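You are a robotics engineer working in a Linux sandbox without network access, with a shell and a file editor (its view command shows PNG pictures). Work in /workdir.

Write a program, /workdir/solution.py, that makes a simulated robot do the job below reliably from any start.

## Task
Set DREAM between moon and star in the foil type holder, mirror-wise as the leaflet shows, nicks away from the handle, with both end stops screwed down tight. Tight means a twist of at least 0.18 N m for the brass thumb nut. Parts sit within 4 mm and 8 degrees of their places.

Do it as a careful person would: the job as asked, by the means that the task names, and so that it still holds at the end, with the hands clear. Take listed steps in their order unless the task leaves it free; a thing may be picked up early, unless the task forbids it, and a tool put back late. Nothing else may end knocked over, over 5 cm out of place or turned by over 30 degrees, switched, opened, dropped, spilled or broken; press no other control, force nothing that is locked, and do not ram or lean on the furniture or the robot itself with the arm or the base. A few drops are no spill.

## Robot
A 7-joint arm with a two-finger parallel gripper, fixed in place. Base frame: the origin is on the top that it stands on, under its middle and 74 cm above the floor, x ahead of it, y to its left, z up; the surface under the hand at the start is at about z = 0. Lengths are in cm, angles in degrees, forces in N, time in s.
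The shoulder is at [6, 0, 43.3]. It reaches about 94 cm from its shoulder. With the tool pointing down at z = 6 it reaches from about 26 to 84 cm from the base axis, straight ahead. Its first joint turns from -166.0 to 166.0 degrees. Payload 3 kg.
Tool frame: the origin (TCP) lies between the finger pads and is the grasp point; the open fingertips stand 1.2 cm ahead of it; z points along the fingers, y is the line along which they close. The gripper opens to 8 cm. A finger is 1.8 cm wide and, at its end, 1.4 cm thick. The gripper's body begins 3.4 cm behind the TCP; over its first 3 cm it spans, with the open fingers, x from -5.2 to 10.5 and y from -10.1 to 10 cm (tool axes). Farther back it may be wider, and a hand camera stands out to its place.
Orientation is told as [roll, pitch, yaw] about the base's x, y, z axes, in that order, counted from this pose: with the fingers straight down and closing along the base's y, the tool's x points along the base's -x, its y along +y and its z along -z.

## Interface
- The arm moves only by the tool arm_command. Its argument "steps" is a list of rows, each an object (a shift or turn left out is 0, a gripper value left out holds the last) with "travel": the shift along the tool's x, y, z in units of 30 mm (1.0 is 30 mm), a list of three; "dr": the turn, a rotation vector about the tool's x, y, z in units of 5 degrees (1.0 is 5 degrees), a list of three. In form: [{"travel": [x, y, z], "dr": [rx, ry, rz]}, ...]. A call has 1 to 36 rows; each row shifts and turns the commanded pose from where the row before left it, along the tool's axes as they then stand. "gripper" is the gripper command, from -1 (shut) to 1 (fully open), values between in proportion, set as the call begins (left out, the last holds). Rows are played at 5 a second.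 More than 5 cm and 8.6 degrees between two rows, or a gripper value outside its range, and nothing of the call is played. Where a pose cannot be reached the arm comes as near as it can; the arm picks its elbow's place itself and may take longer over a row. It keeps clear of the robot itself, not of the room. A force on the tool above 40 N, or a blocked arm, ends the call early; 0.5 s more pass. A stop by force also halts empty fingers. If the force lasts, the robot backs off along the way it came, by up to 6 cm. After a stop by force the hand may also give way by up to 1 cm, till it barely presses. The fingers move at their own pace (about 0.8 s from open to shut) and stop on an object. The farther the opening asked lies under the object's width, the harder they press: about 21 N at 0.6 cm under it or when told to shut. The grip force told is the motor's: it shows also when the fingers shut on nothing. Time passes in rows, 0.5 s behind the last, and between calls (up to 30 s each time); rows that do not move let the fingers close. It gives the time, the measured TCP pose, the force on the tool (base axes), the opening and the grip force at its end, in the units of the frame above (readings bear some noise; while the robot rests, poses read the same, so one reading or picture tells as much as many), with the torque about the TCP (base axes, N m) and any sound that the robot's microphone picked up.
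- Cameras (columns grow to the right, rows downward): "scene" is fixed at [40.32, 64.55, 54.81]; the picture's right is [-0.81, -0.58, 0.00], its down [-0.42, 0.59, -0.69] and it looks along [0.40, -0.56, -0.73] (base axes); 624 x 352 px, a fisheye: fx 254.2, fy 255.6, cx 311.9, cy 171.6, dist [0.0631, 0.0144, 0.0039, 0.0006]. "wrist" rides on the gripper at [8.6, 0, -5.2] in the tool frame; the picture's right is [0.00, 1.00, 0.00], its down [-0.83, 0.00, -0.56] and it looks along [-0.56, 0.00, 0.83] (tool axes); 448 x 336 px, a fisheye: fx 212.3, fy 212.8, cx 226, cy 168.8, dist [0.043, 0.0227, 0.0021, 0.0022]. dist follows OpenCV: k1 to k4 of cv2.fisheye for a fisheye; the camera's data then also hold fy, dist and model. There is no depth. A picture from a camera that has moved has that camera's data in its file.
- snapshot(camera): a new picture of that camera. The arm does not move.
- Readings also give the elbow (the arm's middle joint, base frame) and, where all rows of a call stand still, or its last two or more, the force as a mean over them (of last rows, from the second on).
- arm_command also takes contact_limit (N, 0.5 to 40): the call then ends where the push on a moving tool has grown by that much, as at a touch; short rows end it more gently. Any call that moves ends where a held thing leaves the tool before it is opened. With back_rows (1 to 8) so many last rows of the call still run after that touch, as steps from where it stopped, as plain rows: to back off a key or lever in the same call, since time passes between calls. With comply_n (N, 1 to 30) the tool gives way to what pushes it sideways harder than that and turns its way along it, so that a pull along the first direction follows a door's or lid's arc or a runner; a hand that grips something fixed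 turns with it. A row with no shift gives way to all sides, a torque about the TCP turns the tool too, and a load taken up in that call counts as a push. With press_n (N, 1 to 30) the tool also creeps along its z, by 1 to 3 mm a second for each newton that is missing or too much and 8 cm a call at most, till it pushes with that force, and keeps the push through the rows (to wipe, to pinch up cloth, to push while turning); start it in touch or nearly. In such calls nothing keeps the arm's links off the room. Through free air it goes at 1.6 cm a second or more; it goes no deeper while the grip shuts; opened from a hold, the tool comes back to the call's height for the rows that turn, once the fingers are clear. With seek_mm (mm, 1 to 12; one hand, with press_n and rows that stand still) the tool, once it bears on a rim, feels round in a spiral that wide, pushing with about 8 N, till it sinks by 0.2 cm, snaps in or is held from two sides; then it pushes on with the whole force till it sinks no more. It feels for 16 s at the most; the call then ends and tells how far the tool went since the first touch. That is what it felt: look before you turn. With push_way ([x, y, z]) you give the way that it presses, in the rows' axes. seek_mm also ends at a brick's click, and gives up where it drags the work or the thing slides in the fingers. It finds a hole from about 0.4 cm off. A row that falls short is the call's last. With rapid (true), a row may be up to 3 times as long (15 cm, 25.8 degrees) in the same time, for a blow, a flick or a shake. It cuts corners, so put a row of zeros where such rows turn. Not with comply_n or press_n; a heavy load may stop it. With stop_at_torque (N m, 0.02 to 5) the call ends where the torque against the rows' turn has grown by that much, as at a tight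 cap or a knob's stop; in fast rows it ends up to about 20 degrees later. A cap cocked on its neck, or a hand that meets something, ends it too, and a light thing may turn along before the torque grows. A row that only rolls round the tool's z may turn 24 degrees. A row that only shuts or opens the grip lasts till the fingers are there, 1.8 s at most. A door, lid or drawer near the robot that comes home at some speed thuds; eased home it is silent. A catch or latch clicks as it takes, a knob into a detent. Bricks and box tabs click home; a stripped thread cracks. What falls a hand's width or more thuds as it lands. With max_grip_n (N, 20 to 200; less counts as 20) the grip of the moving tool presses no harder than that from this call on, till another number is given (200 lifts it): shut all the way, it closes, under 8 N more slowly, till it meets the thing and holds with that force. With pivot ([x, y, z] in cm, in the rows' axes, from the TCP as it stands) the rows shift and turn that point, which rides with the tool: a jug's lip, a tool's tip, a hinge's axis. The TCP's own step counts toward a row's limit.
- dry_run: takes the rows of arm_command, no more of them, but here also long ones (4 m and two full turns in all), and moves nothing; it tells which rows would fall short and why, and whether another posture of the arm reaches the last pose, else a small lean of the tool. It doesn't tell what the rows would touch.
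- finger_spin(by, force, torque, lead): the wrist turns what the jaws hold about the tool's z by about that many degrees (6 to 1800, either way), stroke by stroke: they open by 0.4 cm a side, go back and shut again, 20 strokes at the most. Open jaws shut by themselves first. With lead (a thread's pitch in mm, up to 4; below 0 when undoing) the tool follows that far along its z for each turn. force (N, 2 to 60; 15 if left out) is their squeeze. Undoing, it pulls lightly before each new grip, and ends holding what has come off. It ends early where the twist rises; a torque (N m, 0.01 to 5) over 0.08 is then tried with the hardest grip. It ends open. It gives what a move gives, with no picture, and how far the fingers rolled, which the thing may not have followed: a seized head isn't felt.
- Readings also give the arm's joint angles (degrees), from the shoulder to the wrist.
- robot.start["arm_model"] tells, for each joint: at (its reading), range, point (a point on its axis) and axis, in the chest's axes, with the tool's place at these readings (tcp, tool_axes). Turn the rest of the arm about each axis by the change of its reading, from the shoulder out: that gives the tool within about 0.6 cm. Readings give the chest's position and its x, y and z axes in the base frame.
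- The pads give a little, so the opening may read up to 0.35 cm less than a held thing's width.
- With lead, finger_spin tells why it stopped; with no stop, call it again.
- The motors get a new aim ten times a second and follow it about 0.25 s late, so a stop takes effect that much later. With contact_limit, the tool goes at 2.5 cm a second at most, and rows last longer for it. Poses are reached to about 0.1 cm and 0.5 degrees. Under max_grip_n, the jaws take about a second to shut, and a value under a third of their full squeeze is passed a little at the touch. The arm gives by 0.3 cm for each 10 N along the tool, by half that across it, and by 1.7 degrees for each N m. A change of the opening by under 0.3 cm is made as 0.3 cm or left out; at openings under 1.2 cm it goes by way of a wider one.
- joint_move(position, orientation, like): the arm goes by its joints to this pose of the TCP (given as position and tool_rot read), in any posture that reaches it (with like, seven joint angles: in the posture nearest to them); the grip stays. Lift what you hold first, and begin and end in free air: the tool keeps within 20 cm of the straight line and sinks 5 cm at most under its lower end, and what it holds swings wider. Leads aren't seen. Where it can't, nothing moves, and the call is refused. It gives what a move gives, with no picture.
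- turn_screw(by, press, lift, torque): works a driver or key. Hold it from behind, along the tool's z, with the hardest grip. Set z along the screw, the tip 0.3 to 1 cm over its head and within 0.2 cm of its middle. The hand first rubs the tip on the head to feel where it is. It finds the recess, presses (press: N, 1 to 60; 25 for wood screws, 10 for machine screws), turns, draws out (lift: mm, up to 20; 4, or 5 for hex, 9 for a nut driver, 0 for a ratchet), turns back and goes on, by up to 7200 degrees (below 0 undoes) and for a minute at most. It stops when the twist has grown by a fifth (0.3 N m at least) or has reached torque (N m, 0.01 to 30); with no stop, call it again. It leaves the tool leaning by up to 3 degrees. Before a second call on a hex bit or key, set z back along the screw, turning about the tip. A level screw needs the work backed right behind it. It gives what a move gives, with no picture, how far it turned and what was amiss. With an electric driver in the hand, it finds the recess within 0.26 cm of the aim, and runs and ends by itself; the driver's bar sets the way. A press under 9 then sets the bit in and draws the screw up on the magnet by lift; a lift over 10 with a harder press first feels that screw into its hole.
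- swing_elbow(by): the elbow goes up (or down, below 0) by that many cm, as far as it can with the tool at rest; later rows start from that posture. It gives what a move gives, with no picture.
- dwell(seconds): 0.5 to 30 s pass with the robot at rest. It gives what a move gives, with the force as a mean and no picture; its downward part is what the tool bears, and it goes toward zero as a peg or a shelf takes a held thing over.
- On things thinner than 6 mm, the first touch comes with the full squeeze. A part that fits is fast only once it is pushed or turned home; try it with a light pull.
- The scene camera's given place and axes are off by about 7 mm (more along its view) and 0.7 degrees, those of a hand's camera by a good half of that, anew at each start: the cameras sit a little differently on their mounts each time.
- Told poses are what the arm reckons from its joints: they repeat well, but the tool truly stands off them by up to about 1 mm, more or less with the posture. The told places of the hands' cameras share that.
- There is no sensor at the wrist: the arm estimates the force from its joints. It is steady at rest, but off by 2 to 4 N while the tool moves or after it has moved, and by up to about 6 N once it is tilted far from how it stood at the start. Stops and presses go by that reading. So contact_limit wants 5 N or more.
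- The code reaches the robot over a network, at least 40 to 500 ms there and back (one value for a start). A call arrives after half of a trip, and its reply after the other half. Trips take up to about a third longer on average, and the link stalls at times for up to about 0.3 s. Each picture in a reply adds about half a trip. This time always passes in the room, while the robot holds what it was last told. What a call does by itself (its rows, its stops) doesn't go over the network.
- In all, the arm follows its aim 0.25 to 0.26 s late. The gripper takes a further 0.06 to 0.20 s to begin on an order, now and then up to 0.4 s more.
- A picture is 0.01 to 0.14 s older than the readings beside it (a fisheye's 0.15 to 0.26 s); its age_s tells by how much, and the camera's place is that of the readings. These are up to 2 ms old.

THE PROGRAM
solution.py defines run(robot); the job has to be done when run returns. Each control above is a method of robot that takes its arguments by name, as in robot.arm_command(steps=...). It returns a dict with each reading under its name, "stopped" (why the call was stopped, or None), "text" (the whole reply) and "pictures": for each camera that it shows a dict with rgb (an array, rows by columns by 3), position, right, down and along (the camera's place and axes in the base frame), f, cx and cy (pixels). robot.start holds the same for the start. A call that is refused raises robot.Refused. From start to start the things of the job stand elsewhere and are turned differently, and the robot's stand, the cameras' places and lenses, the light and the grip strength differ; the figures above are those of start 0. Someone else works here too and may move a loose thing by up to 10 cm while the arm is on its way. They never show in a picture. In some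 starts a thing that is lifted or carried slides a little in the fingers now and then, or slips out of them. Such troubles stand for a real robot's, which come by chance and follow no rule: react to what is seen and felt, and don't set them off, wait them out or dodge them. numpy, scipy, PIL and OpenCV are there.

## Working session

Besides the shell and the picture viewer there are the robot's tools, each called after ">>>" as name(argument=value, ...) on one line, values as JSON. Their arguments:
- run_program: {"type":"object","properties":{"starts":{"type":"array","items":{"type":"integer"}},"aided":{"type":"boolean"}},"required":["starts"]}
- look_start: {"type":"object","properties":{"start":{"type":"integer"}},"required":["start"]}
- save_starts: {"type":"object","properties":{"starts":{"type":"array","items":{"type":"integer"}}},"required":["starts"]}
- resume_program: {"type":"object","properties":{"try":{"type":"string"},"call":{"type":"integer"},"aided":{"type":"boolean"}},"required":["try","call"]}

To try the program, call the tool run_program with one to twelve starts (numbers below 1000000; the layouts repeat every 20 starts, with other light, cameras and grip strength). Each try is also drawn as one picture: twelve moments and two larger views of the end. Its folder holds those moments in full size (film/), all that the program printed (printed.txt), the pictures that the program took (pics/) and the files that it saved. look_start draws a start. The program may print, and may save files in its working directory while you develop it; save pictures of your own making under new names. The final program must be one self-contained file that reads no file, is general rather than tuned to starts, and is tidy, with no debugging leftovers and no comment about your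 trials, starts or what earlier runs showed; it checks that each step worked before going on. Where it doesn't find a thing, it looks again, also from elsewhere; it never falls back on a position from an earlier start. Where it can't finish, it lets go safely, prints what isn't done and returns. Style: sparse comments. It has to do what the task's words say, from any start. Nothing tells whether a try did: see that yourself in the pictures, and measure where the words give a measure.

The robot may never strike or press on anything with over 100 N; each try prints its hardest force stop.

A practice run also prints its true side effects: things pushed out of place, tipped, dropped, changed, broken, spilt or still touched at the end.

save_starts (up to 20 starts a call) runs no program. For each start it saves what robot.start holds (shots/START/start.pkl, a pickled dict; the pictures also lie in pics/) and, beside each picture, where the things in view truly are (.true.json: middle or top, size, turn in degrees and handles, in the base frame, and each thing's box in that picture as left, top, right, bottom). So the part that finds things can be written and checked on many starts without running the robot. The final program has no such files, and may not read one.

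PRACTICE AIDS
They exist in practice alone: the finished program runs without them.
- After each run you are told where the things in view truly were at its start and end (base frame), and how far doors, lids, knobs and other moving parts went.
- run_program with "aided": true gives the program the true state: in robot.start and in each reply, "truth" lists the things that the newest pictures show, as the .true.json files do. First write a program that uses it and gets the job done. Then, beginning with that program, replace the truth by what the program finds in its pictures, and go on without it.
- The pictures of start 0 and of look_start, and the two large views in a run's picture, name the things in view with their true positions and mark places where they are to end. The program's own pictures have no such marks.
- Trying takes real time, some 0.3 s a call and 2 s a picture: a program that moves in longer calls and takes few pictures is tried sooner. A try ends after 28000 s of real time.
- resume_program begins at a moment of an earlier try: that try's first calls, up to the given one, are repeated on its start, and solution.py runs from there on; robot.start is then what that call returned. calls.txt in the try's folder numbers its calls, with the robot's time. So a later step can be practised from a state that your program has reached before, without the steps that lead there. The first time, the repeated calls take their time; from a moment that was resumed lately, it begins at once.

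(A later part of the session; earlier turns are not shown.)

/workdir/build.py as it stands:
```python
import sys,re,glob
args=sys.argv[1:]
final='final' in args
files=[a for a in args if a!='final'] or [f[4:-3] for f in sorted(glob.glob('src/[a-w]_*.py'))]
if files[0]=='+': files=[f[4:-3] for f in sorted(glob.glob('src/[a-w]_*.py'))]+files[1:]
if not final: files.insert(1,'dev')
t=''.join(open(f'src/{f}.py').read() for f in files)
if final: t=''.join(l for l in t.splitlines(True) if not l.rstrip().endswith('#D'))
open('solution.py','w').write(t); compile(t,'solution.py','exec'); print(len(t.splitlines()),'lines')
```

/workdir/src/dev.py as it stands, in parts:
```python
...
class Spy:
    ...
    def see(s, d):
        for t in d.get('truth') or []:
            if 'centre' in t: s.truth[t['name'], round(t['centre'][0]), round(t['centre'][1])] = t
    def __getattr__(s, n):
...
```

>>> run_program(starts=[1,5,9,10,11,12,13,14,16,17,18,19], aided=true)

```text
start 1: the program crashed; ended at 50 s after 46 calls; force stops 0; side effects: none; picture: runs/007_start1/film.png
truly, at the start (base frame, cm): foil type holder middle [18.0, 30.0, 1.7], turned 0.0 degrees; star ornament middle [61.1, 22.9, 1.2], turned 46.0 degrees; brass letter m middle [-15.6, 30.3, 2.4], turned -162.0 degrees; brass letter a middle [41.0, 26.3, 2.4], turned -19.0 degrees; brass letter e middle [-8.9, 32.2, 2.4], turned 21.0 degrees; brass letter r middle [-17.3, 23.0, 2.4], turned 9.0 degrees; brass letter d middle [49.7, 31.3, 2.4], turned -7.0 degrees; moon ornament middle [-10.5, 24.8, 2.4], turned 102.0 degrees; black end stop middle [-18.9, 37.5, 2.5], turned 15.0 degrees; black end stop middle [46.3, 40.0, 2.5], turned -13.0 degrees; brass thumb nut middle [-9.3,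 47.6, 1.3], turned -164.0 degrees; brass thumb nut middle [45.3, 47.0, 1.3], turned 169.0 degrees; foil type leaflet middle [17.1, 59.0, 13.3], turned 1.0 degrees; brass letter k middle [-3.8, 26.6, 2.4], turned 15.0 degrees; first type board middle [-12.5, 32.0, 0.6], turned 15.0 degrees; brass letter l middle [45.9, 32.1, 2.4], turned 170.0 degrees
truly, at the end (base frame, cm): foil type holder middle [18.0, 30.0, 1.7], turned 0.0 degrees; star ornament middle [61.1, 22.9, 1.2], turned 46.0 degrees; brass letter m middle [-15.6, 30.3, 2.4], turned -162.0 degrees; brass letter a middle [41.0, 26.3, 2.4], turned -19.0 degrees; brass letter e middle [-8.9, 32.2, 2.4], turned 21.0 degrees; brass letter r middle [-17.3, 23.0, 2.4], turned 9.0 degrees; brass letter d middle [49.7, 31.3, 2.4], turned -7.0 degrees; moon ornament middle [-10.5, 24.8, 2.4], turned 102.0 degrees; black end stop middle [-18.9, 37.5, 2.5], turned 15.0 degrees; black end stop middle [46.3, 40.0, 2.5], turned -13.0 degrees; brass thumb nut middle [-9.3, 47.6, 1.3], turned -164.0 degrees; brass thumb nut middle [45.3, 47.0, 1.3], turned 169.0 degrees; brass letter p middle [47.8, 24.8, 2.4], turned -16.0 degrees; brass letter l middle [45.9, 32.1, 2.4], turned 170.0 degrees; second type board middle [49.5, 32.1, 0.6], turned -13.0 degrees
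Traceback (most recent call last):
  File "solution.py", line 397, in run
    look(p, 14, t['name'], rng.uniform(0, 360))
    ~~~~^^^^^^^^^^^^^^^^^^^^^^^^^^^^^^^^^^^^^^^
  File "solution.py", line 371, in look
    solids = true_solids(r); C = []
  File "solution.py", line 356, in true_solids
    else: out.append(Solid(T, np.array(t['size']) / 2))
                                       ~^^^^^^^^
KeyError: 'size'

start 5: the program crashed; ended at 58 s after 46 calls; force stops 0; side effects: none; picture: runs/007_start5/film.png
truly, at the start (base frame, cm): foil type holder middle [-1.4, 33.9, 1.7], turned 45.0 degrees; star ornament middle [23.2, 39.1, 1.2], turned -83.0 degrees; brass letter m middle [-29.1, 9.4, 2.4], turned -128.0 degrees; brass letter a middle [20.6, 45.7, 2.4], turned 41.0 degrees; brass letter e middle [-24.5, 14.7, 2.4], turned 55.0 degrees; brass letter r middle [-26.4, 2.4, 2.4], turned 43.0 degrees; brass letter d middle [22.9, 58.0, 2.4], turned -37.0 degrees; moon ornament middle [-21.8, 7.6, 2.4], turned 136.0 degrees; black end stop middle [-37.0, 11.2, 2.5], turned 179.0 degrees; black end stop middle [11.6, 57.3, 2.5], turned 47.0 degrees; brass thumb nut middle [2.7, 64.6, 1.0], turned -14.0 degrees; foil type leaflet middle [-21.0, 53.6, 13.3], turned 45.0 degrees; brass letter l middle [18.1, 52.9, 2.4], turned -130.0 degrees; second type board middle [20.0, 56.0, 0.6], turned 47.0 degrees; brass letter p middle [25.4, 50.8, 2.4], turned 44.0 degrees
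truly, at the end (base frame, cm): foil type holder middle [-1.4, 33.9, 1.7], turned 45.0 degrees; star ornament middle [23.2, 39.1, 1.2], turned -83.0 degrees; brass letter a middle [20.6, 45.7, 2.4], turned 41.0 degrees; brass letter d middle [22.9, 58.0, 2.4], turned -37.0 degrees; black end stop middle [-37.0, 11.2, 2.5], turned 179.0 degrees; black end stop middle [11.6, 57.3, 2.5], turned 47.0 degrees
Traceback (most recent call last):
  File "solution.py", line 389, in run
    look(p, 24, 'holder', az, (20, 0, 34))
    ~~~~^^^^^^^^^^^^^^^^^^^^^^^^^^^^^^^^^^
  File "solution.py", line 371, in look
    solids = true_solids(r); C = []
  File "solution.py", line 356, in true_solids
    else: out.append(Solid(T, np.array(t['size']) / 2))
                                       ~^^^^^^^^
KeyError: 'size'

start 9: the program crashed; ended at 42 s after 46 calls; force stops 0; side effects: none; picture: runs/007_start9/film.png
truly, at the start (base frame, cm): foil type holder middle [33.0, 30.0, 1.7], turned 0.0 degrees; star ornament middle [56.0, 19.1, 1.2], turned -33.0 degrees; brass letter m middle [-3.6, 32.9, 2.4], turned -179.0 degrees; brass letter a middle [57.7, 26.0, 2.4], turned -9.0 degrees; brass letter e middle [3.4, 32.7, 2.4], turned 4.0 degrees; brass letter r middle [-7.3, 26.3, 2.4], turned -8.0 degrees; brass letter d middle [68.5, 32.2, 2.4], turned -87.0 degrees; moon ornament middle [-0.3, 26.1, 2.4], turned 85.0 degrees; black end stop middle [-7.2, 41.7, 2.5], turned -174.0 degrees; black end stop middle [60.6, 40.4, 2.5], turned -3.0 degrees; brass thumb nut middle [3.4, 40.9, 2.2], turned 64.0 degrees; brass thumb nut middle [76.4, 36.7, 2.2], turned 15.0 degrees
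truly, at the end (base frame, cm): foil type holder middle [33.0, 30.0, 1.7], turned 0.0 degrees; star ornament middle [56.0, 19.1, 1.2], turned -33.0 degrees; brass letter m middle [-3.6, 32.9, 2.4], turned -179.0 degrees; brass letter a middle [57.7, 26.0, 2.4], turned -9.0 degrees; brass letter e middle [3.4, 32.7, 2.4], turned 4.0 degrees; brass letter r middle [-7.3, 26.3, 2.4], turned -8.0 degrees; brass letter d middle [68.5, 32.2, 2.4], turned -87.0 degrees; moon ornament middle [-0.3, 26.1, 2.4], turned 85.0 degrees; black end stop middle [-7.2, 41.7, 2.5], turned -174.0 degrees; black end stop middle [60.6, 40.4, 2.5], turned -3.0 degrees; brass thumb nut middle [3.4, 40.9, 2.2], turned 64.0 degrees; brass thumb nut middle [76.4, 36.7, 2.2], turned 15.0 degrees; brass letter p middle [64.7, 25.6, 2.4], turned -6.0 degrees; brass letter l middle [61.5, 32.5, 2.4], turned -180.0 degrees; second type board middle [65.1, 33.1, 0.6], turned -3.0 degrees
Traceback (most recent call last):
  File "solution.py", line 397, in run
    look(p, 14, t['name'], rng.uniform(0, 360))
    ~~~~^^^^^^^^^^^^^^^^^^^^^^^^^^^^^^^^^^^^^^^
  File "solution.py", line 371, in look
    solids = true_solids(r); C = []
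  File "solution.py", line 356, in true_solids
    else: out.append(Solid(T, np.array(t['size']) / 2))
                                       ~^^^^^^^^
KeyError: 'size'

start 10: the program crashed; ended at 48 s after 46 calls; force stops 0; side effects: none; picture: runs/007_start10/film.png
truly, at the start (base frame, cm): foil type holder middle [23.0, 30.0, 1.7], turned 0.0 degrees; star ornament middle [47.3, 18.2, 1.2], turned -153.0 degrees; brass letter m middle [-14.9, 29.7, 2.4], turned 163.0 degrees; brass letter a middle [49.2, 22.8, 2.4], turned 71.0 degrees; brass letter e middle [-4.7, 27.6, 2.4], turned 169.0 degrees; brass letter r middle [-18.0, 23.5, 2.4], turned -17.0 degrees; brass letter d middle [58.7, 30.6, 2.4], turned -89.0 degrees; moon ornament middle [-11.1, 22.2, 2.4], turned 76.0 degrees; black end stop middle [-13.1, 37.3, 2.5], turned -11.0 degrees; black end stop middle [49.8, 37.6, 2.5], turned -150.0 degrees; brass thumb nut middle [-5.5, 49.3, 1.0], turned -142.0 degrees; brass thumb nut middle [55.1, 45.2, 1.3], turned 177.0 degrees; brass letter p middle [54.7, 24.2, 2.4], turned -8.0 degrees; brass letter l middle [51.7, 31.1, 2.4], turned 178.0 degrees; second type board middle [55.3, 31.7, 0.6], turned -5.0 degrees
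truly, at the end (base frame, cm): foil type holder middle [23.0, 30.0, 1.7], turned 0.0 degrees; star ornament middle [47.3, 18.2, 1.2], turned -153.0 degrees; brass letter m middle [-14.9, 29.7, 2.4], turned 163.0 degrees; brass letter a middle [49.2, 22.8, 2.4], turned 71.0 degrees; brass letter e middle [-4.7, 27.6, 2.4], turned 169.0 degrees; brass letter r middle [-18.0, 23.5, 2.4], turned -17.0 degrees; brass letter d middle [58.7, 30.6, 2.4], turned -89.0 degrees; moon ornament middle [-11.1, 22.2, 2.4], turned 76.0 degrees; black end stop middle [-13.1, 37.3, 2.5], turned -11.0 degrees; black end stop middle [49.8, 37.6, 2.5], turned -150.0 degrees; brass thumb nut middle [-5.5, 49.3, 1.0], turned -142.0 degrees; brass thumb nut middle [55.1, 45.2, 1.3], turned 177.0 degrees; brass letter p middle [54.7, 24.2, 2.4], turned -8.0 degrees; brass letter l middle [51.7, 31.1, 2.4], turned 178.0 degrees; second type board middle [55.3, 31.7, 0.6], turned -5.0 degrees
Traceback (most recent call last):
  File "solution.py", line 397, in run
    look(p, 14, t['name'], rng.uniform(0, 360))
    ~~~~^^^^^^^^^^^^^^^^^^^^^^^^^^^^^^^^^^^^^^^
  File "solution.py", line 371, in look
    solids = true_solids(r); C = []
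  File "solution.py", line 356, in true_solids
    else: out.append(Solid(T, np.array(t['size']) / 2))
                                       ~^^^^^^^^
KeyError: 'size'

start 11: the program crashed; ended at 38 s after 46 calls; force stops 0; side effects: none; picture: runs/007_start11/film.png
truly, at the start (base frame, cm): foil type holder middle [28.0, 30.0, 1.7], turned 0.0 degrees; star ornament middle [69.3, 19.7, 2.4], turned 67.0 degrees; brass letter m middle [-9.0, 32.1, 2.4], turned -179.0 degrees; brass letter a middle [52.9, 20.9, 2.4], turned 0.0 degrees; brass letter e middle [-3.4, 31.2, 2.4], turned -57.0 degrees; brass letter r middle [-12.8, 25.5, 2.4], turned -8.0 degrees; brass letter d middle [59.9, 29.5, 2.4], turned 69.0 degrees; moon ornament middle [-5.8, 25.2, 2.4], turned 85.0 degrees; black end stop middle [-12.6, 41.3, 2.5], turned 101.0 degrees; black end stop middle [53.5, 35.6, 2.5], turned 6.0 degrees; brass thumb nut middle [-3.3, 38.1, 2.2], turned 49.0 degrees; brass thumb nut middle [70.8, 41.5, 1.3], turned 94.0 degrees; brass letter p middle [59.9, 21.7, 2.4], turned 3.0 degrees; brass letter l middle [55.7, 28.0, 2.4], turned -171.0 degrees; second type board middle [59.0, 29.1, 0.6], turned 6.0 degrees
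truly, at the end (base frame, cm): foil type holder middle [28.0, 30.0, 1.7], turned 0.0 degrees; star ornament middle [69.3, 19.7, 2.4], turned 67.0 degrees; brass letter m middle [-9.0, 32.1, 2.4], turned -179.0 degrees; brass letter a middle [52.9, 20.9, 2.4], turned 0.0 degrees; brass letter e middle [-3.4, 31.2, 2.4], turned -57.0 degrees; brass letter r middle [-12.8, 25.5, 2.4], turned -8.0 degrees; brass letter d middle [59.9, 29.5, 2.4], turned 69.0 degrees; moon ornament middle [-5.8, 25.2, 2.4], turned 85.0 degrees; black end stop middle [-12.6, 41.3, 2.5], turned 101.0 degrees; black end stop middle [53.5, 35.6, 2.5], turned 6.0 degrees; brass thumb nut middle [-3.3, 38.1, 2.2], turned 49.0 degrees; brass thumb nut middle [70.8, 41.5, 1.3], turned 94.0 degrees; brass letter p middle [59.9, 21.7, 2.4], turned 3.0 degrees; brass letter l middle [55.7, 28.0, 2.4], turned -171.0 degrees; second type board middle [59.0, 29.1, 0.6], turned 6.0 degrees
Traceback (most recent call last):
  File "solution.py", line 397, in run
    look(p, 14, t['name'], rng.uniform(0, 360))
    ~~~~^^^^^^^^^^^^^^^^^^^^^^^^^^^^^^^^^^^^^^^
  File "solution.py", line 371, in look
    solids = true_solids(r); C = []
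  File "solution.py", line 356, in true_solids
    else: out.append(Solid(T, np.array(t['size']) / 2))
                                       ~^^^^^^^^
KeyError: 'size'

start 12: the program crashed; ended at 54 s after 46 calls; force stops 0; side effects: none; picture: runs/007_start12/film.png
truly, at the start (base frame, cm): foil type holder middle [33.0, 30.0, 1.7], turned 0.0 degrees; star ornament middle [70.6, 16.2, 1.2], turned 65.0 degrees; brass letter m middle [-2.0, 29.5, 2.4], turned -178.0 degrees; brass letter a middle [57.3, 26.4, 2.4], turned -14.0 degrees; brass letter e middle [5.0, 29.4, 2.4], turned 5.0 degrees; brass letter r middle [-5.6, 22.9, 2.4], turned -7.0 degrees; brass letter d middle [68.6, 31.5, 2.4], turned -92.0 degrees; moon ornament middle [1.4, 22.8, 2.4], turned 86.0 degrees; black end stop middle [-3.7, 36.3, 2.5], turned 138.0 degrees; black end stop middle [59.3, 42.5, 2.5], turned 51.0 degrees; brass thumb nut middle [6.4, 33.6, 2.2], turned 1.0 degrees; brass thumb nut middle [74.9, 41.2, 2.2], turned 170.0 degrees; foil type leaflet middle [28.7, 56.6, 13.3], turned -3.0 degrees; brass letter l middle [61.7, 32.5, 2.4], turned 175.0 degrees; brass letter p middle [64.2, 25.4, 2.4], turned -11.0 degrees; second type board middle [65.3, 32.8, 0.6], turned -8.0 degrees
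truly, at the end (base frame, cm): foil type holder middle [33.0, 30.0, 1.7], turned 0.0 degrees; star ornament middle [70.6, 16.2, 1.2], turned 65.0 degrees; brass letter m middle [-2.0, 29.5, 2.4], turned -178.0 degrees; brass letter a middle [57.3, 26.4, 2.4], turned -14.0 degrees; brass letter e middle [5.0, 29.4, 2.4], turned 5.0 degrees; brass letter r middle [-5.6, 22.9, 2.4], turned -7.0 degrees; brass letter d middle [68.6, 31.5, 2.4], turned -92.0 degrees; moon ornament middle [1.4, 22.8, 2.4], turned 86.0 degrees; black end stop middle [-3.7, 36.3, 2.5], turned 138.0 degrees; black end stop middle [59.3, 42.5, 2.5], turned 51.0 degrees; brass thumb nut middle [6.4, 33.6, 2.2], turned 1.0 degrees; brass thumb nut middle [74.9, 41.2, 2.2], turned 170.0 degrees; brass letter p middle [64.2, 25.4, 2.4], turned -11.0 degrees; brass letter l middle [61.7, 32.5, 2.4], turned 175.0 degrees; second type board middle [65.3, 32.8, 0.6], turned -8.0 degrees
Traceback (most recent call last):
  File "solution.py", line 397, in run
    look(p, 14, t['name'], rng.uniform(0, 360))
    ~~~~^^^^^^^^^^^^^^^^^^^^^^^^^^^^^^^^^^^^^^^
  File "solution.py", line 371, in look
    solids = true_solids(r); C = []
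  File "solution.py", line 356, in true_solids
    else: out.append(Solid(T, np.array(t['size']) / 2))
                                       ~^^^^^^^^
KeyError: 'size'

start 13: the program crashed; ended at 46 s after 46 calls; force stops 0; side effects: none; picture: runs/007_start13/film.png
truly, at the start (base frame, cm): foil type holder middle [28.0, 30.0, 1.7], turned 0.0 degrees; star ornament middle [61.9, 16.4, 1.2], turned 114.0 degrees; brass letter m middle [-10.3, 31.2, 2.4], turned -174.0 degrees; brass letter a middle [54.5, 24.8, 2.4], turned 4.0 degrees; brass letter e middle [-3.3, 31.5, 2.4], turned 9.0 degrees; brass letter r middle [-13.5, 24.3, 2.4], turned -3.0 degrees; brass letter d middle [63.4, 34.6, 2.4], turned -43.0 degrees; moon ornament middle [-6.5, 24.6, 2.4], turned 90.0 degrees; black end stop middle [-14.0, 38.8, 2.5], turned 37.0 degrees; black end stop middle [54.1, 39.5, 2.5], turned 10.0 degrees; brass thumb nut middle [-1.8, 42.5, 2.2], turned -99.0 degrees; brass thumb nut middle [52.8, 46.3, 1.3], turned 6.0 degrees; foil type leaflet middle [24.5, 60.5, 13.3], turned 0.0 degrees; brass letter l middle [56.8, 32.0, 2.4], turned -167.0 degrees; second type board middle [60.1, 33.4, 0.6], turned 10.0 degrees; brass letter k middle [0.5, 25.0, 2.4], turned 3.0 degrees
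truly, at the end (base frame, cm): foil type holder middle [28.0, 30.0, 1.7], turned 0.0 degrees; star ornament middle [61.9, 16.4, 1.2], turned 114.0 degrees; brass letter m middle [-10.3, 31.2, 2.4], turned -174.0 degrees; brass letter a middle [54.5, 24.8, 2.4], turned 4.0 degrees; brass letter e middle [-3.3, 31.5, 2.4], turned 9.0 degrees; brass letter r middle [-13.5, 24.3, 2.4], turned -3.0 degrees; brass letter d middle [63.4, 34.6, 2.4], turned -43.0 degrees; moon ornament middle [-6.5, 24.6, 2.4], turned 90.0 degrees; black end stop middle [-14.0, 38.8, 2.5], turned 37.0 degrees; black end stop middle [54.1, 39.5, 2.5], turned 10.0 degrees; brass thumb nut middle [-1.8, 42.5, 2.2], turned -99.0 degrees; brass thumb nut middle [52.8, 46.3, 1.3], turned 6.0 degrees; brass letter p middle [61.4, 26.1, 2.4], turned 7.0 degrees; brass letter l middle [56.8, 32.0, 2.4], turned -167.0 degrees; second type board middle [60.1, 33.4, 0.6], turned 10.0 degrees
Traceback (most recent call last):
  File "solution.py", line 397, in run
    look(p, 14, t['name'], rng.uniform(0, 360))
    ~~~~^^^^^^^^^^^^^^^^^^^^^^^^^^^^^^^^^^^^^^^
  File "solution.py", line 371, in look
    solids = true_solids(r); C = []
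  File "solution.py", line 356, in true_solids
    else: out.append(Solid(T, np.array(t['size']) / 2))
                                       ~^^^^^^^^
KeyError: 'size'

start 14: the program crashed; ended at 58 s after 46 calls; force stops 0; side effects: none; picture: runs/007_start14/film.png
truly, at the start (base frame, cm): foil type holder middle [27.8, 26.6, 1.7], turned -115.0 degrees; star ornament middle [63.0, 19.6, 2.4], turned 163.0 degrees; brass letter m middle [-16.0, 32.2, 2.4], turned -91.0 degrees; brass letter a middle [46.6, 26.2, 2.4], turned 95.0 degrees; brass letter e middle [-8.3, 29.0, 2.4], turned -5.0 degrees; brass letter r middle [-19.8, 24.3, 2.4], turned -17.0 degrees; brass letter d middle [58.9, 30.9, 2.4], turned -93.0 degrees; moon ornament middle [-12.9, 23.0, 2.4], turned 76.0 degrees; black end stop middle [-13.4, 39.7, 2.5], turned 41.0 degrees; black end stop middle [51.9, 39.8, 2.5], turned -9.0 degrees; brass thumb nut middle [-10.9, 49.8, 1.0], turned -46.0 degrees; brass thumb nut middle [68.2, 28.9, 1.3], turned -98.0 degrees; foil type leaflet middle [29.5, 58.6, 13.3], turned -4.0 degrees; dollar coin middle [-2.0, 79.0, 18.1], turned -90.0 degrees; banded goose print bed socks middle [11.0, 87.0, 19.8], turned -90.0 degrees; dollar coin middle [-2.0, 85.0, 18.1], turned -90.0 degrees
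truly, at the end (base frame, cm): foil type holder middle [27.8, 26.6, 1.7], turned -115.0 degrees; star ornament middle [63.0, 19.6, 2.4], turned 163.0 degrees; brass letter m middle [-16.0, 32.2, 2.4], turned -91.0 degrees; brass letter a middle [46.6, 26.2, 2.4], turned 95.0 degrees; brass letter e middle [-8.3, 29.0, 2.4], turned -5.0 degrees; brass letter r middle [-19.8, 24.3, 2.4], turned -17.0 degrees; brass letter d middle [58.9, 30.9, 2.4], turned -93.0 degrees; moon ornament middle [-12.9, 23.0, 2.4], turned 76.0 degrees; black end stop middle [-13.4, 39.7, 2.5], turned 41.0 degrees; black end stop middle [51.9, 39.8, 2.5], turned -9.0 degrees; brass thumb nut middle [-10.9, 49.8, 1.0], turned -46.0 degrees; brass thumb nut middle [68.2, 28.9, 1.3], turned -98.0 degrees; brass letter p middle [54.4, 24.8, 2.4], turned -12.0 degrees; brass letter l middle [51.9, 31.9, 2.4], turned 174.0 degrees; second type board middle [55.5, 32.2, 0.6], turned -9.0 degrees
Traceback (most recent call last):
  File "solution.py", line 397, in run
    look(p, 14, t['name'], rng.uniform(0, 360))
    ~~~~^^^^^^^^^^^^^^^^^^^^^^^^^^^^^^^^^^^^^^^
  File "solution.py", line 371, in look
    solids = true_solids(r); C = []
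  File "solution.py", line 356, in true_solids
    else: out.append(Solid(T, np.array(t['size']) / 2))
                                       ~^^^^^^^^
KeyError: 'size'

start 16: the program crashed; ended at 45 s after 46 calls; force stops 0; side effects: none; picture: runs/007_start16/film.png
truly, at the start (base frame, cm): foil type holder middle [33.0, 30.0, 1.7], turned 0.0 degrees; star ornament middle [60.2, 18.7, 1.2], turned -152.0 degrees; brass letter m middle [-5.6, 32.2, 2.4], turned -174.0 degrees; brass letter a middle [55.7, 25.5, 2.4], turned -3.0 degrees; brass letter e middle [1.4, 32.5, 2.4], turned 9.0 degrees; brass letter r middle [-8.8, 25.4, 2.4], turned -3.0 degrees; brass letter d middle [62.5, 31.2, 2.4], turned -163.0 degrees; moon ornament middle [-1.8, 25.7, 2.4], turned 90.0 degrees; black end stop middle [-8.6, 40.6, 2.5], turned -50.0 degrees; black end stop middle [57.2, 40.1, 2.5], turned 3.0 degrees; brass thumb nut middle [5.1, 44.3, 2.2], turned -73.0 degrees; brass thumb nut middle [72.0, 45.2, 2.2], turned 149.0 degrees; foil type leaflet middle [34.2, 58.4, 13.3], turned 2.0 degrees; brass letter l middle [58.9, 32.4, 2.4], turned -174.0 degrees; brass letter k middle [5.2, 26.0, 2.4], turned 3.0 degrees
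truly, at the end (base frame, cm): foil type holder middle [33.0, 30.0, 1.7], turned 0.0 degrees; star ornament middle [60.2, 18.7, 1.2], turned -152.0 degrees; brass letter m middle [-5.6, 32.2, 2.4], turned -174.0 degrees; brass letter a middle [55.7, 25.5, 2.4], turned -3.0 degrees; brass letter e middle [1.4, 32.5, 2.4], turned 9.0 degrees; brass letter r middle [-8.8, 25.4, 2.4], turned -3.0 degrees; brass letter d middle [62.5, 31.2, 2.4], turned -163.0 degrees; moon ornament middle [-1.8, 25.7, 2.4], turned 90.0 degrees; black end stop middle [-8.6, 40.6, 2.5], turned -50.0 degrees; black end stop middle [57.2, 40.1, 2.5], turned 3.0 degrees; brass thumb nut middle [5.1, 44.3, 2.2], turned -73.0 degrees; brass thumb nut middle [72.0, 45.2, 2.2], turned 149.0 degrees; brass letter p middle [62.7, 25.9, 2.4], turned 0.0 degrees; brass letter l middle [58.9, 32.4, 2.4], turned -174.0 degrees; second type board middle [62.3, 33.4, 0.6], turned 3.0 degrees
Traceback (most recent call last):
  File "solution.py", line 397, in run
    look(p, 14, t['name'], rng.uniform(0, 360))
    ~~~~^^^^^^^^^^^^^^^^^^^^^^^^^^^^^^^^^^^^^^^
  File "solution.py", line 371, in look
    solids = true_solids(r); C = []
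  File "solution.py", line 356, in true_solids
    else: out.append(Solid(T, np.array(t['size']) / 2))
                                       ~^^^^^^^^
KeyError: 'size'

start 17: the program crashed; ended at 38 s after 46 calls; force stops 0; side effects: none; picture: runs/007_start17/film.png
truly, at the start (base frame, cm): foil type holder middle [43.0, 30.0, 1.7], turned 0.0 degrees; star ornament middle [86.7, 19.0, 1.2], turned -38.0 degrees; brass letter m middle [6.7, 30.8, 2.4], turned 176.0 degrees; brass letter a middle [67.1, 25.1, 2.4], turned -8.0 degrees; brass letter e middle [13.6, 30.0, 2.4], turned -1.0 degrees; brass letter r middle [2.4, 24.6, 2.4], turned -13.0 degrees; brass letter d middle [74.2, 29.7, 2.4], turned -179.0 degrees; moon ornament middle [9.4, 23.8, 2.4], turned 80.0 degrees; black end stop middle [6.3, 38.7, 2.5], turned -7.0 degrees; black end stop middle [69.9, 39.5, 2.5], turned -2.0 degrees; brass thumb nut middle [10.7, 47.5, 1.0], turned 98.0 degrees; brass thumb nut middle [61.7, 28.5, 1.2], turned -115.0 degrees; foil type leaflet middle [42.7, 57.5, 13.3], turned 4.0 degrees; brass letter k middle [16.3, 23.0, 2.4], turned -7.0 degrees; first type board middle [10.2, 31.2, 0.6], turned -7.0 degrees
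truly, at the end (base frame, cm): foil type holder middle [43.0, 30.0, 1.7], turned 0.0 degrees; star ornament middle [86.7, 19.0, 1.2], turned -38.0 degrees; brass letter m middle [6.7, 30.8, 2.4], turned 176.0 degrees; brass letter a middle [67.1, 25.1, 2.4], turned -8.0 degrees; brass letter e middle [13.6, 30.0, 2.4], turned -1.0 degrees; brass letter r middle [2.4, 24.6, 2.4], turned -13.0 degrees; brass letter d middle [74.2, 29.7, 2.4], turned -179.0 degrees; moon ornament middle [9.4, 23.8, 2.4], turned 80.0 degrees; black end stop middle [6.3, 38.7, 2.5], turned -7.0 degrees; black end stop middle [69.9, 39.5, 2.5], turned -2.0 degrees; brass thumb nut middle [10.7, 47.5, 1.0], turned 98.0 degrees; brass thumb nut middle [61.7, 28.5, 1.2], turned -115.0 degrees; brass letter p middle [74.1, 24.8, 2.4], turned -5.0 degrees; brass letter l middle [70.9, 31.7, 2.4], turned -179.0 degrees; second type board middle [74.4, 32.3, 0.6], turned -2.0 degrees
Traceback (most recent call last):
  File "solution.py", line 397, in run
    look(p, 14, t['name'], rng.uniform(0, 360))
    ~~~~^^^^^^^^^^^^^^^^^^^^^^^^^^^^^^^^^^^^^^^
  File "solution.py", line 371, in look
    solids = true_solids(r); C = []
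  File "solution.py", line 356, in true_solids
    else: out.append(Solid(T, np.array(t['size']) / 2))
                                       ~^^^^^^^^
KeyError: 'size'

start 18: the program ran to its end; ended at 122 s after 95 calls; force stops 0; side effects: none; picture: runs/007_start18/film.png
truly, at the start (base frame, cm): foil type holder middle [43.0, 30.0, 1.7], turned 0.0 degrees; star ornament middle [61.6, 20.7, 1.3], turned 89.0 degrees; brass letter m middle [11.3, 30.3, 2.4], turned -177.0 degrees; brass letter a middle [68.8, 23.4, 2.4], turned 4.0 degrees; brass letter e middle [19.1, 31.1, 2.4], turned -101.0 degrees; brass letter r middle [7.9, 23.6, 2.4], turned -6.0 degrees; brass letter d middle [78.0, 30.0, 2.4], turned -91.0 degrees; moon ornament middle [14.9, 23.6, 2.4], turned 87.0 degrees; black end stop middle [7.4, 39.3, 2.5], turned -150.0 degrees; black end stop middle [68.5, 38.1, 2.5], turned 10.0 degrees; brass thumb nut middle [14.5, 48.5, 1.0], turned 132.0 degrees; brass thumb nut middle [83.2, 30.1, 2.2], turned 141.0 degrees
truly, at the end (base frame, cm): foil type holder middle [43.0, 30.0, 1.7], turned 0.0 degrees; star ornament middle [61.6, 20.7, 1.3], turned 89.0 degrees; brass letter m middle [11.3, 30.3, 2.4], turned -177.0 degrees; brass letter a middle [68.8, 23.4, 2.4], turned 4.0 degrees; brass letter e middle [19.1, 31.1, 2.4], turned -101.0 degrees; brass letter r middle [7.9, 23.6, 2.4], turned -6.0 degrees; brass letter d middle [78.0, 30.0, 2.4], turned -91.0 degrees; moon ornament middle [14.9, 23.6, 2.4], turned 87.0 degrees; black end stop middle [7.4, 39.3, 2.5], turned -150.0 degrees; black end stop middle [68.5, 38.1, 2.5], turned 10.0 degrees; brass thumb nut middle [14.5, 48.5, 1.0], turned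 132.0 degrees; brass thumb nut middle [83.2, 30.1, 2.2], turned 141.0 degrees; brass letter l middle [71.1, 30.6, 2.4], turned -167.0 degrees; brass letter p middle [75.7, 24.6, 2.4], turned 7.0 degrees; second type board middle [74.4, 32.0, 0.6], turned 10.0 degrees; brass letter k middle [21.9, 23.7, 2.4], turned 0.0 degrees

start 19: the program ran to its end; ended at 140 s after 95 calls; force stops 0; side effects: none; picture: runs/007_start19/film.png
truly, at the start (base frame, cm): foil type holder middle [28.0, 30.0, 1.7], turned 0.0 degrees; star ornament middle [57.3, 16.5, 1.2], turned -6.0 degrees; brass letter m middle [-4.5, 32.8, 2.4], turned -175.0 degrees; brass letter a middle [49.5, 26.8, 2.4], turned -72.0 degrees; brass letter e middle [2.5, 33.1, 2.4], turned 8.0 degrees; brass letter r middle [-7.7, 26.0, 2.4], turned -4.0 degrees; brass letter d middle [61.1, 31.6, 2.4], turned -87.0 degrees; moon ornament middle [-0.7, 26.2, 2.4], turned 89.0 degrees; black end stop middle [-6.1, 40.5, 2.5], turned 2.0 degrees; black end stop middle [53.3, 39.8, 2.5], turned -3.0 degrees; brass thumb nut middle [-14.2, 37.5, 1.3], turned -86.0 degrees; brass thumb nut middle [67.8, 36.7, 2.2], turned -110.0 degrees; brass letter p middle [57.3, 25.1, 2.4], turned -6.0 degrees
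truly, at the end (base frame, cm): foil type holder middle [28.0, 30.0, 1.7], turned 0.0 degrees; star ornament middle [57.3, 16.5, 1.2], turned -6.0 degrees; brass letter m middle [-4.5, 32.8, 2.4], turned -175.0 degrees; brass letter a middle [49.5, 26.8, 2.4], turned -72.0 degrees; brass letter e middle [2.5, 33.1, 2.4], turned 8.0 degrees; brass letter r middle [-7.7, 26.0, 2.4], turned -4.0 degrees; brass letter d middle [61.1, 31.6, 2.4], turned -87.0 degrees; moon ornament middle [-0.7, 26.2, 2.4], turned 89.0 degrees; black end stop middle [-6.1, 40.5, 2.5], turned 2.0 degrees; black end stop middle [53.3, 39.8, 2.5], turned -3.0 degrees; brass thumb nut middle [-14.2, 37.5, 1.3], turned -86.0 degrees; brass thumb nut middle [67.8, 36.7, 2.2], turned -110.0 degrees; brass letter p middle [57.3, 25.1, 2.4], turned -6.0 degrees; brass letter l middle [54.2, 31.9, 2.4], turned -180.0 degrees; second type board middle [57.7, 32.6, 0.6], turned -3.0 degrees; foil type leaflet middle [41.0, 59.4, 13.3], turned -1.0 degrees
```

```bash
cd /workdir; grep -E 'NOLOOK|ASTRAY' runs/007*/log.txt | cut -c1-200; grep -c ' dry ' runs/007*/log.txt | tr '\n' ' '; du -sh runs
```

```text
runs/007_start1/log.txt:3 runs/007_start10/log.txt:3 runs/007_start11/log.txt:3 runs/007_start12/log.txt:3 runs/007_start13/log.txt:3 runs/007_start14/log.txt:3 runs/007_start16/log.txt:3 runs/007_start17/log.txt:3 runs/007_start18/log.txt:3 runs/007_start19/log.txt:3 runs/007_start5/log.txt:3 runs/007_start9/log.txt:3 230M	runs
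```

```bash
cd /workdir; sed -i "s/if 'centre' in t: s.truth/if 'yaw' in t and 'size' in t and 'centre' in t: s.truth/" src/dev.py; python3 build.py a_geom d_arm x_collect
```

```text
398 lines
```

>>> run_program(starts=[21,5,29,12,34,36,37], aided=true)

```text
start 21: the program ran to its end; ended at 147 s after 98 calls; force stops 0; side effects: none; picture: runs/008_start21/film.png
truly, at the start (base frame, cm): foil type holder middle [18.0, 30.0, 1.7], turned 0.0 degrees; star ornament middle [61.1, 23.0, 1.2], turned 46.0 degrees; brass letter m middle [-15.7, 30.3, 2.4], turned -162.0 degrees; brass letter a middle [41.0, 26.3, 2.4], turned -19.0 degrees; brass letter e middle [-8.9, 32.2, 2.4], turned 21.0 degrees; brass letter r middle [-17.3, 23.0, 2.4], turned 9.0 degrees; brass letter d middle [49.7, 31.3, 2.4], turned -7.0 degrees; moon ornament middle [-10.5, 24.8, 2.4], turned 102.0 degrees; black end stop middle [-19.0, 37.5, 2.5], turned 15.0 degrees; black end stop middle [46.3, 40.0, 2.5], turned -13.0 degrees; brass thumb nut middle [-9.4, 47.6, 1.3], turned -164.0 degrees; brass thumb nut middle [45.2, 47.0, 1.3], turned 169.0 degrees; brass letter p middle [47.8, 24.8, 2.4], turned -16.0 degrees; brass letter l middle [45.9, 32.1, 2.4], turned 170.0 degrees; second type board middle [49.4, 32.1, 0.6], turned -13.0 degrees
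truly, at the end (base frame, cm): foil type holder middle [18.0, 30.0, 1.7], turned 0.0 degrees; star ornament middle [61.1, 23.0, 1.2], turned 46.0 degrees; brass letter m middle [-15.7, 30.3, 2.4], turned -162.0 degrees; brass letter a middle [41.0, 26.3, 2.4], turned -19.0 degrees; brass letter e middle [-8.9, 32.2, 2.4], turned 21.0 degrees; brass letter r middle [-17.3, 23.0, 2.4], turned 9.0 degrees; brass letter d middle [49.7, 31.3, 2.4], turned -7.0 degrees; moon ornament middle [-10.5, 24.8, 2.4], turned 102.0 degrees; black end stop middle [-19.0, 37.5, 2.5], turned 15.0 degrees; black end stop middle [46.3, 40.0, 2.5], turned -13.0 degrees; brass thumb nut middle [-9.4, 47.6, 1.3], turned -164.0 degrees; brass thumb nut middle [45.2, 47.0, 1.3], turned 169.0 degrees; brass letter p middle [47.8, 24.8, 2.4], turned -16.0 degrees; second type board middle [49.4, 32.1, 0.6], turned -13.0 degrees; brass letter l middle [45.9, 32.1, 2.4], turned 170.0 degrees

start 5: the program ran to its end; ended at 153 s after 95 calls; force stops 0; side effects: none; picture: runs/008_start5/film.png
truly, at the start (base frame, cm): foil type holder middle [-1.4, 33.9, 1.7], turned 45.0 degrees; star ornament middle [23.2, 39.1, 1.2], turned -83.0 degrees; brass letter m middle [-29.1, 9.4, 2.4], turned -128.0 degrees; brass letter a middle [20.6, 45.7, 2.4], turned 41.0 degrees; brass letter e middle [-24.5, 14.7, 2.4], turned 55.0 degrees; brass letter r middle [-26.4, 2.4, 2.4], turned 43.0 degrees; brass letter d middle [22.9, 58.0, 2.4], turned -37.0 degrees; moon ornament middle [-21.8, 7.6, 2.4], turned 136.0 degrees; black end stop middle [-37.0, 11.2, 2.5], turned 179.0 degrees; black end stop middle [11.6, 57.3, 2.5], turned 47.0 degrees; brass thumb nut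 middle [2.7, 64.6, 1.0], turned -14.0 degrees; foil type leaflet middle [-21.0, 53.6, 13.3], turned 45.0 degrees; brass letter l middle [18.1, 52.9, 2.4], turned -130.0 degrees; second type board middle [20.0, 56.0, 0.6], turned 47.0 degrees; brass letter p middle [25.4, 50.8, 2.4], turned 44.0 degrees
truly, at the end (base frame, cm): foil type holder middle [-1.4, 33.9, 1.7], turned 45.0 degrees; star ornament middle [23.2, 39.1, 1.2], turned -83.0 degrees; brass letter m middle [-29.1, 9.4, 2.4], turned -128.0 degrees; brass letter a middle [20.6, 45.7, 2.4], turned 41.0 degrees; brass letter e middle [-24.5, 14.7, 2.4], turned 55.0 degrees; brass letter r middle [-26.4, 2.4, 2.4], turned 43.0 degrees; brass letter d middle [22.9, 58.0, 2.4], turned -37.0 degrees; moon ornament middle [-21.8, 7.6, 2.4], turned 136.0 degrees; black end stop middle [-37.0, 11.2, 2.5], turned 179.0 degrees; black end stop middle [11.6, 57.3, 2.5], turned 47.0 degrees; brass thumb nut middle [-35.4, 24.0, 1.3], turned -130.0 degrees; first type board middle [-27.4, 12.6, 0.6], turned 49.0 degrees; brass letter k middle [-17.1, 12.9, 2.4], turned 49.0 degrees; foil type leaflet middle [-21.0, 53.6, 13.3], turned 45.0 degrees

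start 29: the program ran to its end; ended at 161 s after 99 calls; force stops 0; side effects: none; picture: runs/008_start29/film.png
truly, at the start (base frame, cm): foil type holder middle [33.0, 30.0, 1.7], turned 0.0 degrees; star ornament middle [56.0, 19.1, 1.2], turned -33.0 degrees; brass letter m middle [-3.6, 32.9, 2.4], turned -179.0 degrees; brass letter a middle [57.7, 26.0, 2.4], turned -9.0 degrees; brass letter e middle [3.4, 32.7, 2.4], turned 4.0 degrees; brass letter r middle [-7.3, 26.3, 2.4], turned -8.0 degrees; brass letter d middle [68.5, 32.2, 2.4], turned -87.0 degrees; moon ornament middle [-0.3, 26.1, 2.4], turned 85.0 degrees; black end stop middle [-7.2, 41.7, 2.5], turned -174.0 degrees; black end stop middle [60.6, 40.4, 2.5], turned -3.0 degrees; brass thumb nut middle [3.4, 40.9, 2.2], turned 64.0 degrees; brass letter p middle [64.7, 25.6, 2.4], turned -6.0 degrees; brass letter l middle [61.5, 32.5, 2.4], turned -180.0 degrees; second type board middle [65.1, 33.1, 0.6], turned -3.0 degrees
truly, at the end (base frame, cm): foil type holder middle [33.0, 30.0, 1.7], turned 0.0 degrees; star ornament middle [56.0, 19.1, 1.2], turned -33.0 degrees; brass letter m middle [-3.6, 32.9, 2.4], turned -179.0 degrees; brass letter a middle [57.7, 26.0, 2.4], turned -9.0 degrees; brass letter e middle [3.4, 32.7, 2.4], turned 4.0 degrees; brass letter r middle [-7.3, 26.3, 2.4], turned -8.0 degrees; brass letter d middle [68.5, 32.2, 2.4], turned -87.0 degrees; moon ornament middle [-0.3, 26.1, 2.4], turned 85.0 degrees; black end stop middle [-7.2, 41.7, 2.5], turned -174.0 degrees; black end stop middle [60.6, 40.4, 2.5], turned -3.0 degrees; brass thumb nut middle [3.4, 40.9, 2.2], turned 64.0 degrees; brass letter p middle [64.7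, 25.6, 2.4], turned -6.0 degrees; brass letter l middle [61.5, 32.5, 2.4], turned -180.0 degrees; second type board middle [65.1, 33.1, 0.6], turned -3.0 degrees

start 12: the program ran to its end; ended at 144 s after 92 calls; force stops 0; side effects: none; picture: runs/008_start12/film.png
truly, at the start (base frame, cm): foil type holder middle [33.0, 30.0, 1.7], turned 0.0 degrees; star ornament middle [70.6, 16.2, 1.2], turned 65.0 degrees; brass letter m middle [-2.0, 29.5, 2.4], turned -178.0 degrees; brass letter a middle [57.3, 26.4, 2.4], turned -14.0 degrees; brass letter e middle [5.0, 29.4, 2.4], turned 5.0 degrees; brass letter r middle [-5.6, 22.9, 2.4], turned -7.0 degrees; brass letter d middle [68.6, 31.5, 2.4], turned -92.0 degrees; moon ornament middle [1.4, 22.8, 2.4], turned 86.0 degrees; black end stop middle [-3.7, 36.3, 2.5], turned 138.0 degrees; black end stop middle [59.3, 42.5, 2.5], turned 51.0 degrees; brass thumb nut middle [6.4, 33.6, 2.2], turned 1.0 degrees; brass thumb nut middle [74.9, 41.2, 2.2], turned 170.0 degrees; foil type leaflet middle [28.7, 56.6, 13.3], turned -3.0 degrees; brass letter l middle [61.7, 32.5, 2.4], turned 175.0 degrees; brass letter p middle [64.2, 25.4, 2.4], turned -11.0 degrees; second type board middle [65.3, 32.8, 0.6], turned -8.0 degrees
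truly, at the end (base frame, cm): foil type holder middle [33.0, 30.0, 1.7], turned 0.0 degrees; star ornament middle [70.6, 16.2, 1.2], turned 65.0 degrees; brass letter m middle [-2.0, 29.5, 2.4], turned -178.0 degrees; brass letter a middle [57.3, 26.4, 2.4], turned -14.0 degrees; brass letter e middle [5.0, 29.4, 2.4], turned 5.0 degrees; brass letter r middle [-5.6, 22.9, 2.4], turned -7.0 degrees; brass letter d middle [68.6, 31.5, 2.4], turned -92.0 degrees; moon ornament middle [1.4, 22.8, 2.4], turned 86.0 degrees; black end stop middle [-3.7, 36.3, 2.5], turned 138.0 degrees; black end stop middle [59.3, 42.5, 2.5], turned 51.0 degrees; brass thumb nut middle [6.4, 33.6, 2.2], turned 1.0 degrees; brass thumb nut middle [74.9, 41.2, 2.2], turned 170.0 degrees; brass letter p middle [64.2, 25.4, 2.4], turned -11.0 degrees; second type board middle [65.3, 32.8, 0.6], turned -8.0 degrees; brass letter l middle [61.7, 32.5, 2.4], turned 175.0 degrees

start 34: the program ran to its end; ended at 154 s after 99 calls; force stops 0; side effects: none; picture: runs/008_start34/film.png
truly, at the start (base frame, cm): foil type holder middle [27.8, 26.6, 1.7], turned -115.0 degrees; star ornament middle [63.0, 19.6, 2.4], turned 163.0 degrees; brass letter m middle [-16.0, 32.2, 2.4], turned -91.0 degrees; brass letter a middle [46.6, 26.2, 2.4], turned 95.0 degrees; brass letter e middle [-8.3, 29.0, 2.4], turned -5.0 degrees; brass letter r middle [-19.8, 24.3, 2.4], turned -17.0 degrees; brass letter d middle [58.9, 30.9, 2.4], turned -93.0 degrees; moon ornament middle [-12.9, 23.0, 2.4], turned 76.0 degrees; black end stop middle [-13.4, 39.7, 2.5], turned 41.0 degrees; black end stop middle [51.9, 39.8, 2.5], turned -9.0 degrees; brass thumb nut middle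 [-10.9, 49.8, 1.0], turned -46.0 degrees; brass thumb nut middle [68.2, 28.9, 1.3], turned -98.0 degrees; brass letter p middle [54.4, 24.8, 2.4], turned -12.0 degrees; brass letter l middle [52.0, 31.9, 2.4], turned 174.0 degrees; second type board middle [55.5, 32.2, 0.6], turned -9.0 degrees
truly, at the end (base frame, cm): foil type holder middle [27.8, 26.6, 1.7], turned -115.0 degrees; star ornament middle [63.0, 19.6, 2.4], turned 163.0 degrees; brass letter m middle [-16.0, 32.2, 2.4], turned -91.0 degrees; brass letter a middle [46.6, 26.2, 2.4], turned 95.0 degrees; brass letter e middle [-8.3, 29.0, 2.4], turned -5.0 degrees; brass letter r middle [-19.8, 24.3, 2.4], turned -17.0 degrees; brass letter d middle [58.9, 30.9, 2.4], turned -93.0 degrees; moon ornament middle [-12.9, 23.0, 2.4], turned 76.0 degrees; black end stop middle [-13.4, 39.7, 2.5], turned 41.0 degrees; black end stop middle [51.9, 39.8, 2.5], turned -9.0 degrees; brass thumb nut middle [-10.9, 49.8, 1.0], turned -46.0 degrees; brass thumb nut middle [68.2, 28.9, 1.3], turned -98.0 degrees; brass letter p middle [54.4, 24.8, 2.4], turned -12.0 degrees; second type board middle [55.5, 32.2, 0.6], turned -9.0 degrees; brass letter l middle [52.0, 31.9, 2.4], turned 174.0 degrees

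start 36: the program ran to its end; ended at 158 s after 98 calls; force stops 0; side effects: none; picture: runs/008_start36/film.png
truly, at the start (base frame, cm): foil type holder middle [33.0, 30.0, 1.7], turned 0.0 degrees; star ornament middle [60.2, 18.7, 1.2], turned -152.0 degrees; brass letter m middle [-5.6, 32.2, 2.4], turned -174.0 degrees; brass letter a middle [55.7, 25.5, 2.4], turned -3.0 degrees; brass letter e middle [1.4, 32.5, 2.4], turned 9.0 degrees; brass letter r middle [-8.8, 25.4, 2.4], turned -3.0 degrees; brass letter d middle [62.6, 31.1, 2.4], turned -163.0 degrees; moon ornament middle [-1.8, 25.7, 2.4], turned 90.0 degrees; black end stop middle [-8.6, 40.6, 2.5], turned -50.0 degrees; black end stop middle [57.3, 40.1, 2.5], turned 3.0 degrees; brass thumb nut middle [5.1, 44.3, 2.2], turned -73.0 degrees; brass thumb nut middle [72.0, 45.2, 2.2], turned 149.0 degrees; foil type leaflet middle [34.2, 58.4, 13.3], turned 2.0 degrees; brass letter k middle [5.2, 26.0, 2.4], turned 3.0 degrees; brass letter l middle [58.9, 32.4, 2.4], turned -174.0 degrees; brass letter p middle [62.7, 25.8, 2.4], turned 0.0 degrees
truly, at the end (base frame, cm): foil type holder middle [33.0, 30.0, 1.7], turned 0.0 degrees; star ornament middle [60.2, 18.7, 1.2], turned -152.0 degrees; brass letter m middle [-5.6, 32.2, 2.4], turned -174.0 degrees; brass letter a middle [55.7, 25.5, 2.4], turned -3.0 degrees; brass letter e middle [1.4, 32.5, 2.4], turned 9.0 degrees; brass letter r middle [-8.8, 25.4, 2.4], turned -3.0 degrees; brass letter d middle [62.6, 31.1, 2.4], turned -163.0 degrees; moon ornament middle [-1.8, 25.7, 2.4], turned 90.0 degrees; black end stop middle [-8.6, 40.6, 2.5], turned -50.0 degrees; black end stop middle [57.3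, 40.1, 2.5], turned 3.0 degrees; brass thumb nut middle [5.1, 44.3, 2.2], turned -73.0 degrees; brass thumb nut middle [72.0, 45.2, 2.2], turned 149.0 degrees; brass letter p middle [62.7, 25.8, 2.4], turned 0.0 degrees; brass letter l middle [58.9, 32.4, 2.4], turned -174.0 degrees; second type board middle [62.4, 33.3, 0.6], turned 3.0 degrees

start 37: the program ran to its end; ended at 108 s after 94 calls; force stops 0; side effects: none; picture: runs/008_start37/film.png
truly, at the start (base frame, cm): foil type holder middle [43.0, 30.0, 1.7], turned 0.0 degrees; star ornament middle [86.7, 19.0, 1.2], turned -38.0 degrees; brass letter m middle [6.7, 30.8, 2.4], turned 176.0 degrees; brass letter a middle [67.1, 25.1, 2.4], turned -8.0 degrees; brass letter e middle [13.6, 30.0, 2.4], turned -1.0 degrees; brass letter r middle [2.4, 24.6, 2.4], turned -13.0 degrees; brass letter d middle [74.2, 29.7, 2.4], turned -179.0 degrees; moon ornament middle [9.4, 23.8, 2.4], turned 80.0 degrees; black end stop middle [6.3, 38.7, 2.5], turned -7.0 degrees; black end stop middle [69.9, 39.5, 2.5], turned -2.0 degrees; brass thumb nut middle [10.7, 47.5, 1.0], turned 98.0 degrees; brass thumb nut middle [61.7, 28.5, 1.2], turned -115.0 degrees
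truly, at the end (base frame, cm): foil type holder middle [43.0, 30.0, 1.7], turned 0.0 degrees; star ornament middle [86.7, 19.0, 1.2], turned -38.0 degrees; brass letter m middle [6.7, 30.8, 2.4], turned 176.0 degrees; brass letter a middle [67.1, 25.1, 2.4], turned -8.0 degrees; brass letter e middle [13.6, 30.0, 2.4], turned -1.0 degrees; brass letter r middle [2.4, 24.6, 2.4], turned -13.0 degrees; brass letter d middle [74.2, 29.7, 2.4], turned -179.0 degrees; moon ornament middle [9.4, 23.8, 2.4], turned 80.0 degrees; black end stop middle [6.3, 38.7, 2.5], turned -7.0 degrees; black end stop middle [69.9, 39.5, 2.5], turned -2.0 degrees; brass thumb nut middle [10.7, 47.5, 1.0], turned 98.0 degrees; brass thumb nut middle [61.7, 28.5, 1.2], turned -115.0 degrees; brass letter p middle [74.1, 24.8, 2.4], turned -5.0 degrees; second type board middle [74.4, 32.3, 0.6], turned -2.0 degrees; brass letter l middle [70.9, 31.7, 2.4], turned -179.0 degrees
```

```bash
cd /workdir; grep -E 'NOLOOK|ASTRAY' runs/008*/log.txt | cut -c1-200; grep -c ' dry ' runs/008*/log.txt | tr '\n' ' '; grep -v ' mv ' runs/008_start5/log.txt | cut -c1-190 | tail -n +5 | head -30
```

```text
runs/008_start12/log.txt:3 runs/008_start21/log.txt:3 runs/008_start29/log.txt:3 runs/008_start34/log.txt:3 runs/008_start36/log.txt:3 runs/008_start37/log.txt:3 runs/008_start5/log.txt:8 49|1 holder [124.9, 10.2, -21.4, 151.2, 7.5, 39.5, -3.5]
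52|1 holder [106.3, 24.9, -6.1, 153.4, 51.9, 3.5, 9.1]
55|1 holder [123.7, 23.3, -21.0, 168.6, -38.6, -13.2, -117.7]
56|1   dry 26 [3.25,65.06,7.37] row 2, 3, 4, (row 2: the arm would meet the robot's body; short by 4.3 cm and 0.0 degrees; another posture of the arm reaches the last pose)
60|2 brass thumb nut [101.4, 55.2, -14.6, 90.7, 37.4, 46.6, 43.3]
63|2 black end stop [105.5, 43.4, -19.2, 115.3, 30.6, 26.4, 23.1]
66|2 board [92.3, 46.1, -17.7, 98.3, 14.0, 58.3, -12.2]
69|2 board [108.4, 40.3, -27.5, 118.4, 36.7, 29.9, 53.9]
72|2 board [107.5, 44.7, -21.5, 108.4, -24.2, 44.2, -50.0]
75|2 board [81.9, 35.5, -11.9, 127.5, -52.8, -3.0, -113.7]
78|2 star ornament [48.1, 32.1, 9.2, 143.6, -45.4, 6.7, -139.1]
79|2   dry 31 [-25.72,2.15,8.77] row 31 (row  (row 31: joint 1, 7 at its end (1 is at the shoulder); short by 5.2 cm and 8.0 degrees; another posture of the arm reaches the last pose)
80|2   dry 33 [-25.72,2.15,8.77] row 33 (row  (row 33: joint 1, 7 at its end (1 is at the shoulder); short by 3.8 cm and 1.0 degrees; another posture of the arm reaches the last pose)
84|3 brass letter r [-141.7, 29.2, -24.0, 152.2, 87.6, 11.4, -90.5]
87|3 black end stop [-144.8, 40.9, -38.8, 135.9, 68.7, 26.2, -42.9]
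90|3 brass thumb nut [-151.4, 53.3, -48.6, 128.6, 77.3, 38.4, -99.5]
91|3   dry 17 [-34.85,23.54,7.67] row 17 (row  (row 17: joint 1, 7 at its end (1 is at the shoulder); short by 0.2 cm and 7.0 degrees; no clear posture reaches the last pose from here; it do
92|3   dry 17 [-34.85,23.54,7.67] row 17 (row  (row 17: joint 1, 7 at its end (1 is at the shoulder); short by 0.2 cm and 7.0 degrees; no clear posture reaches the last pose from here; it do
95|3 brass thumb nut [-150.9, 52.5, -48.3, 130.5, 78.5, 37.3, -201.3]
```

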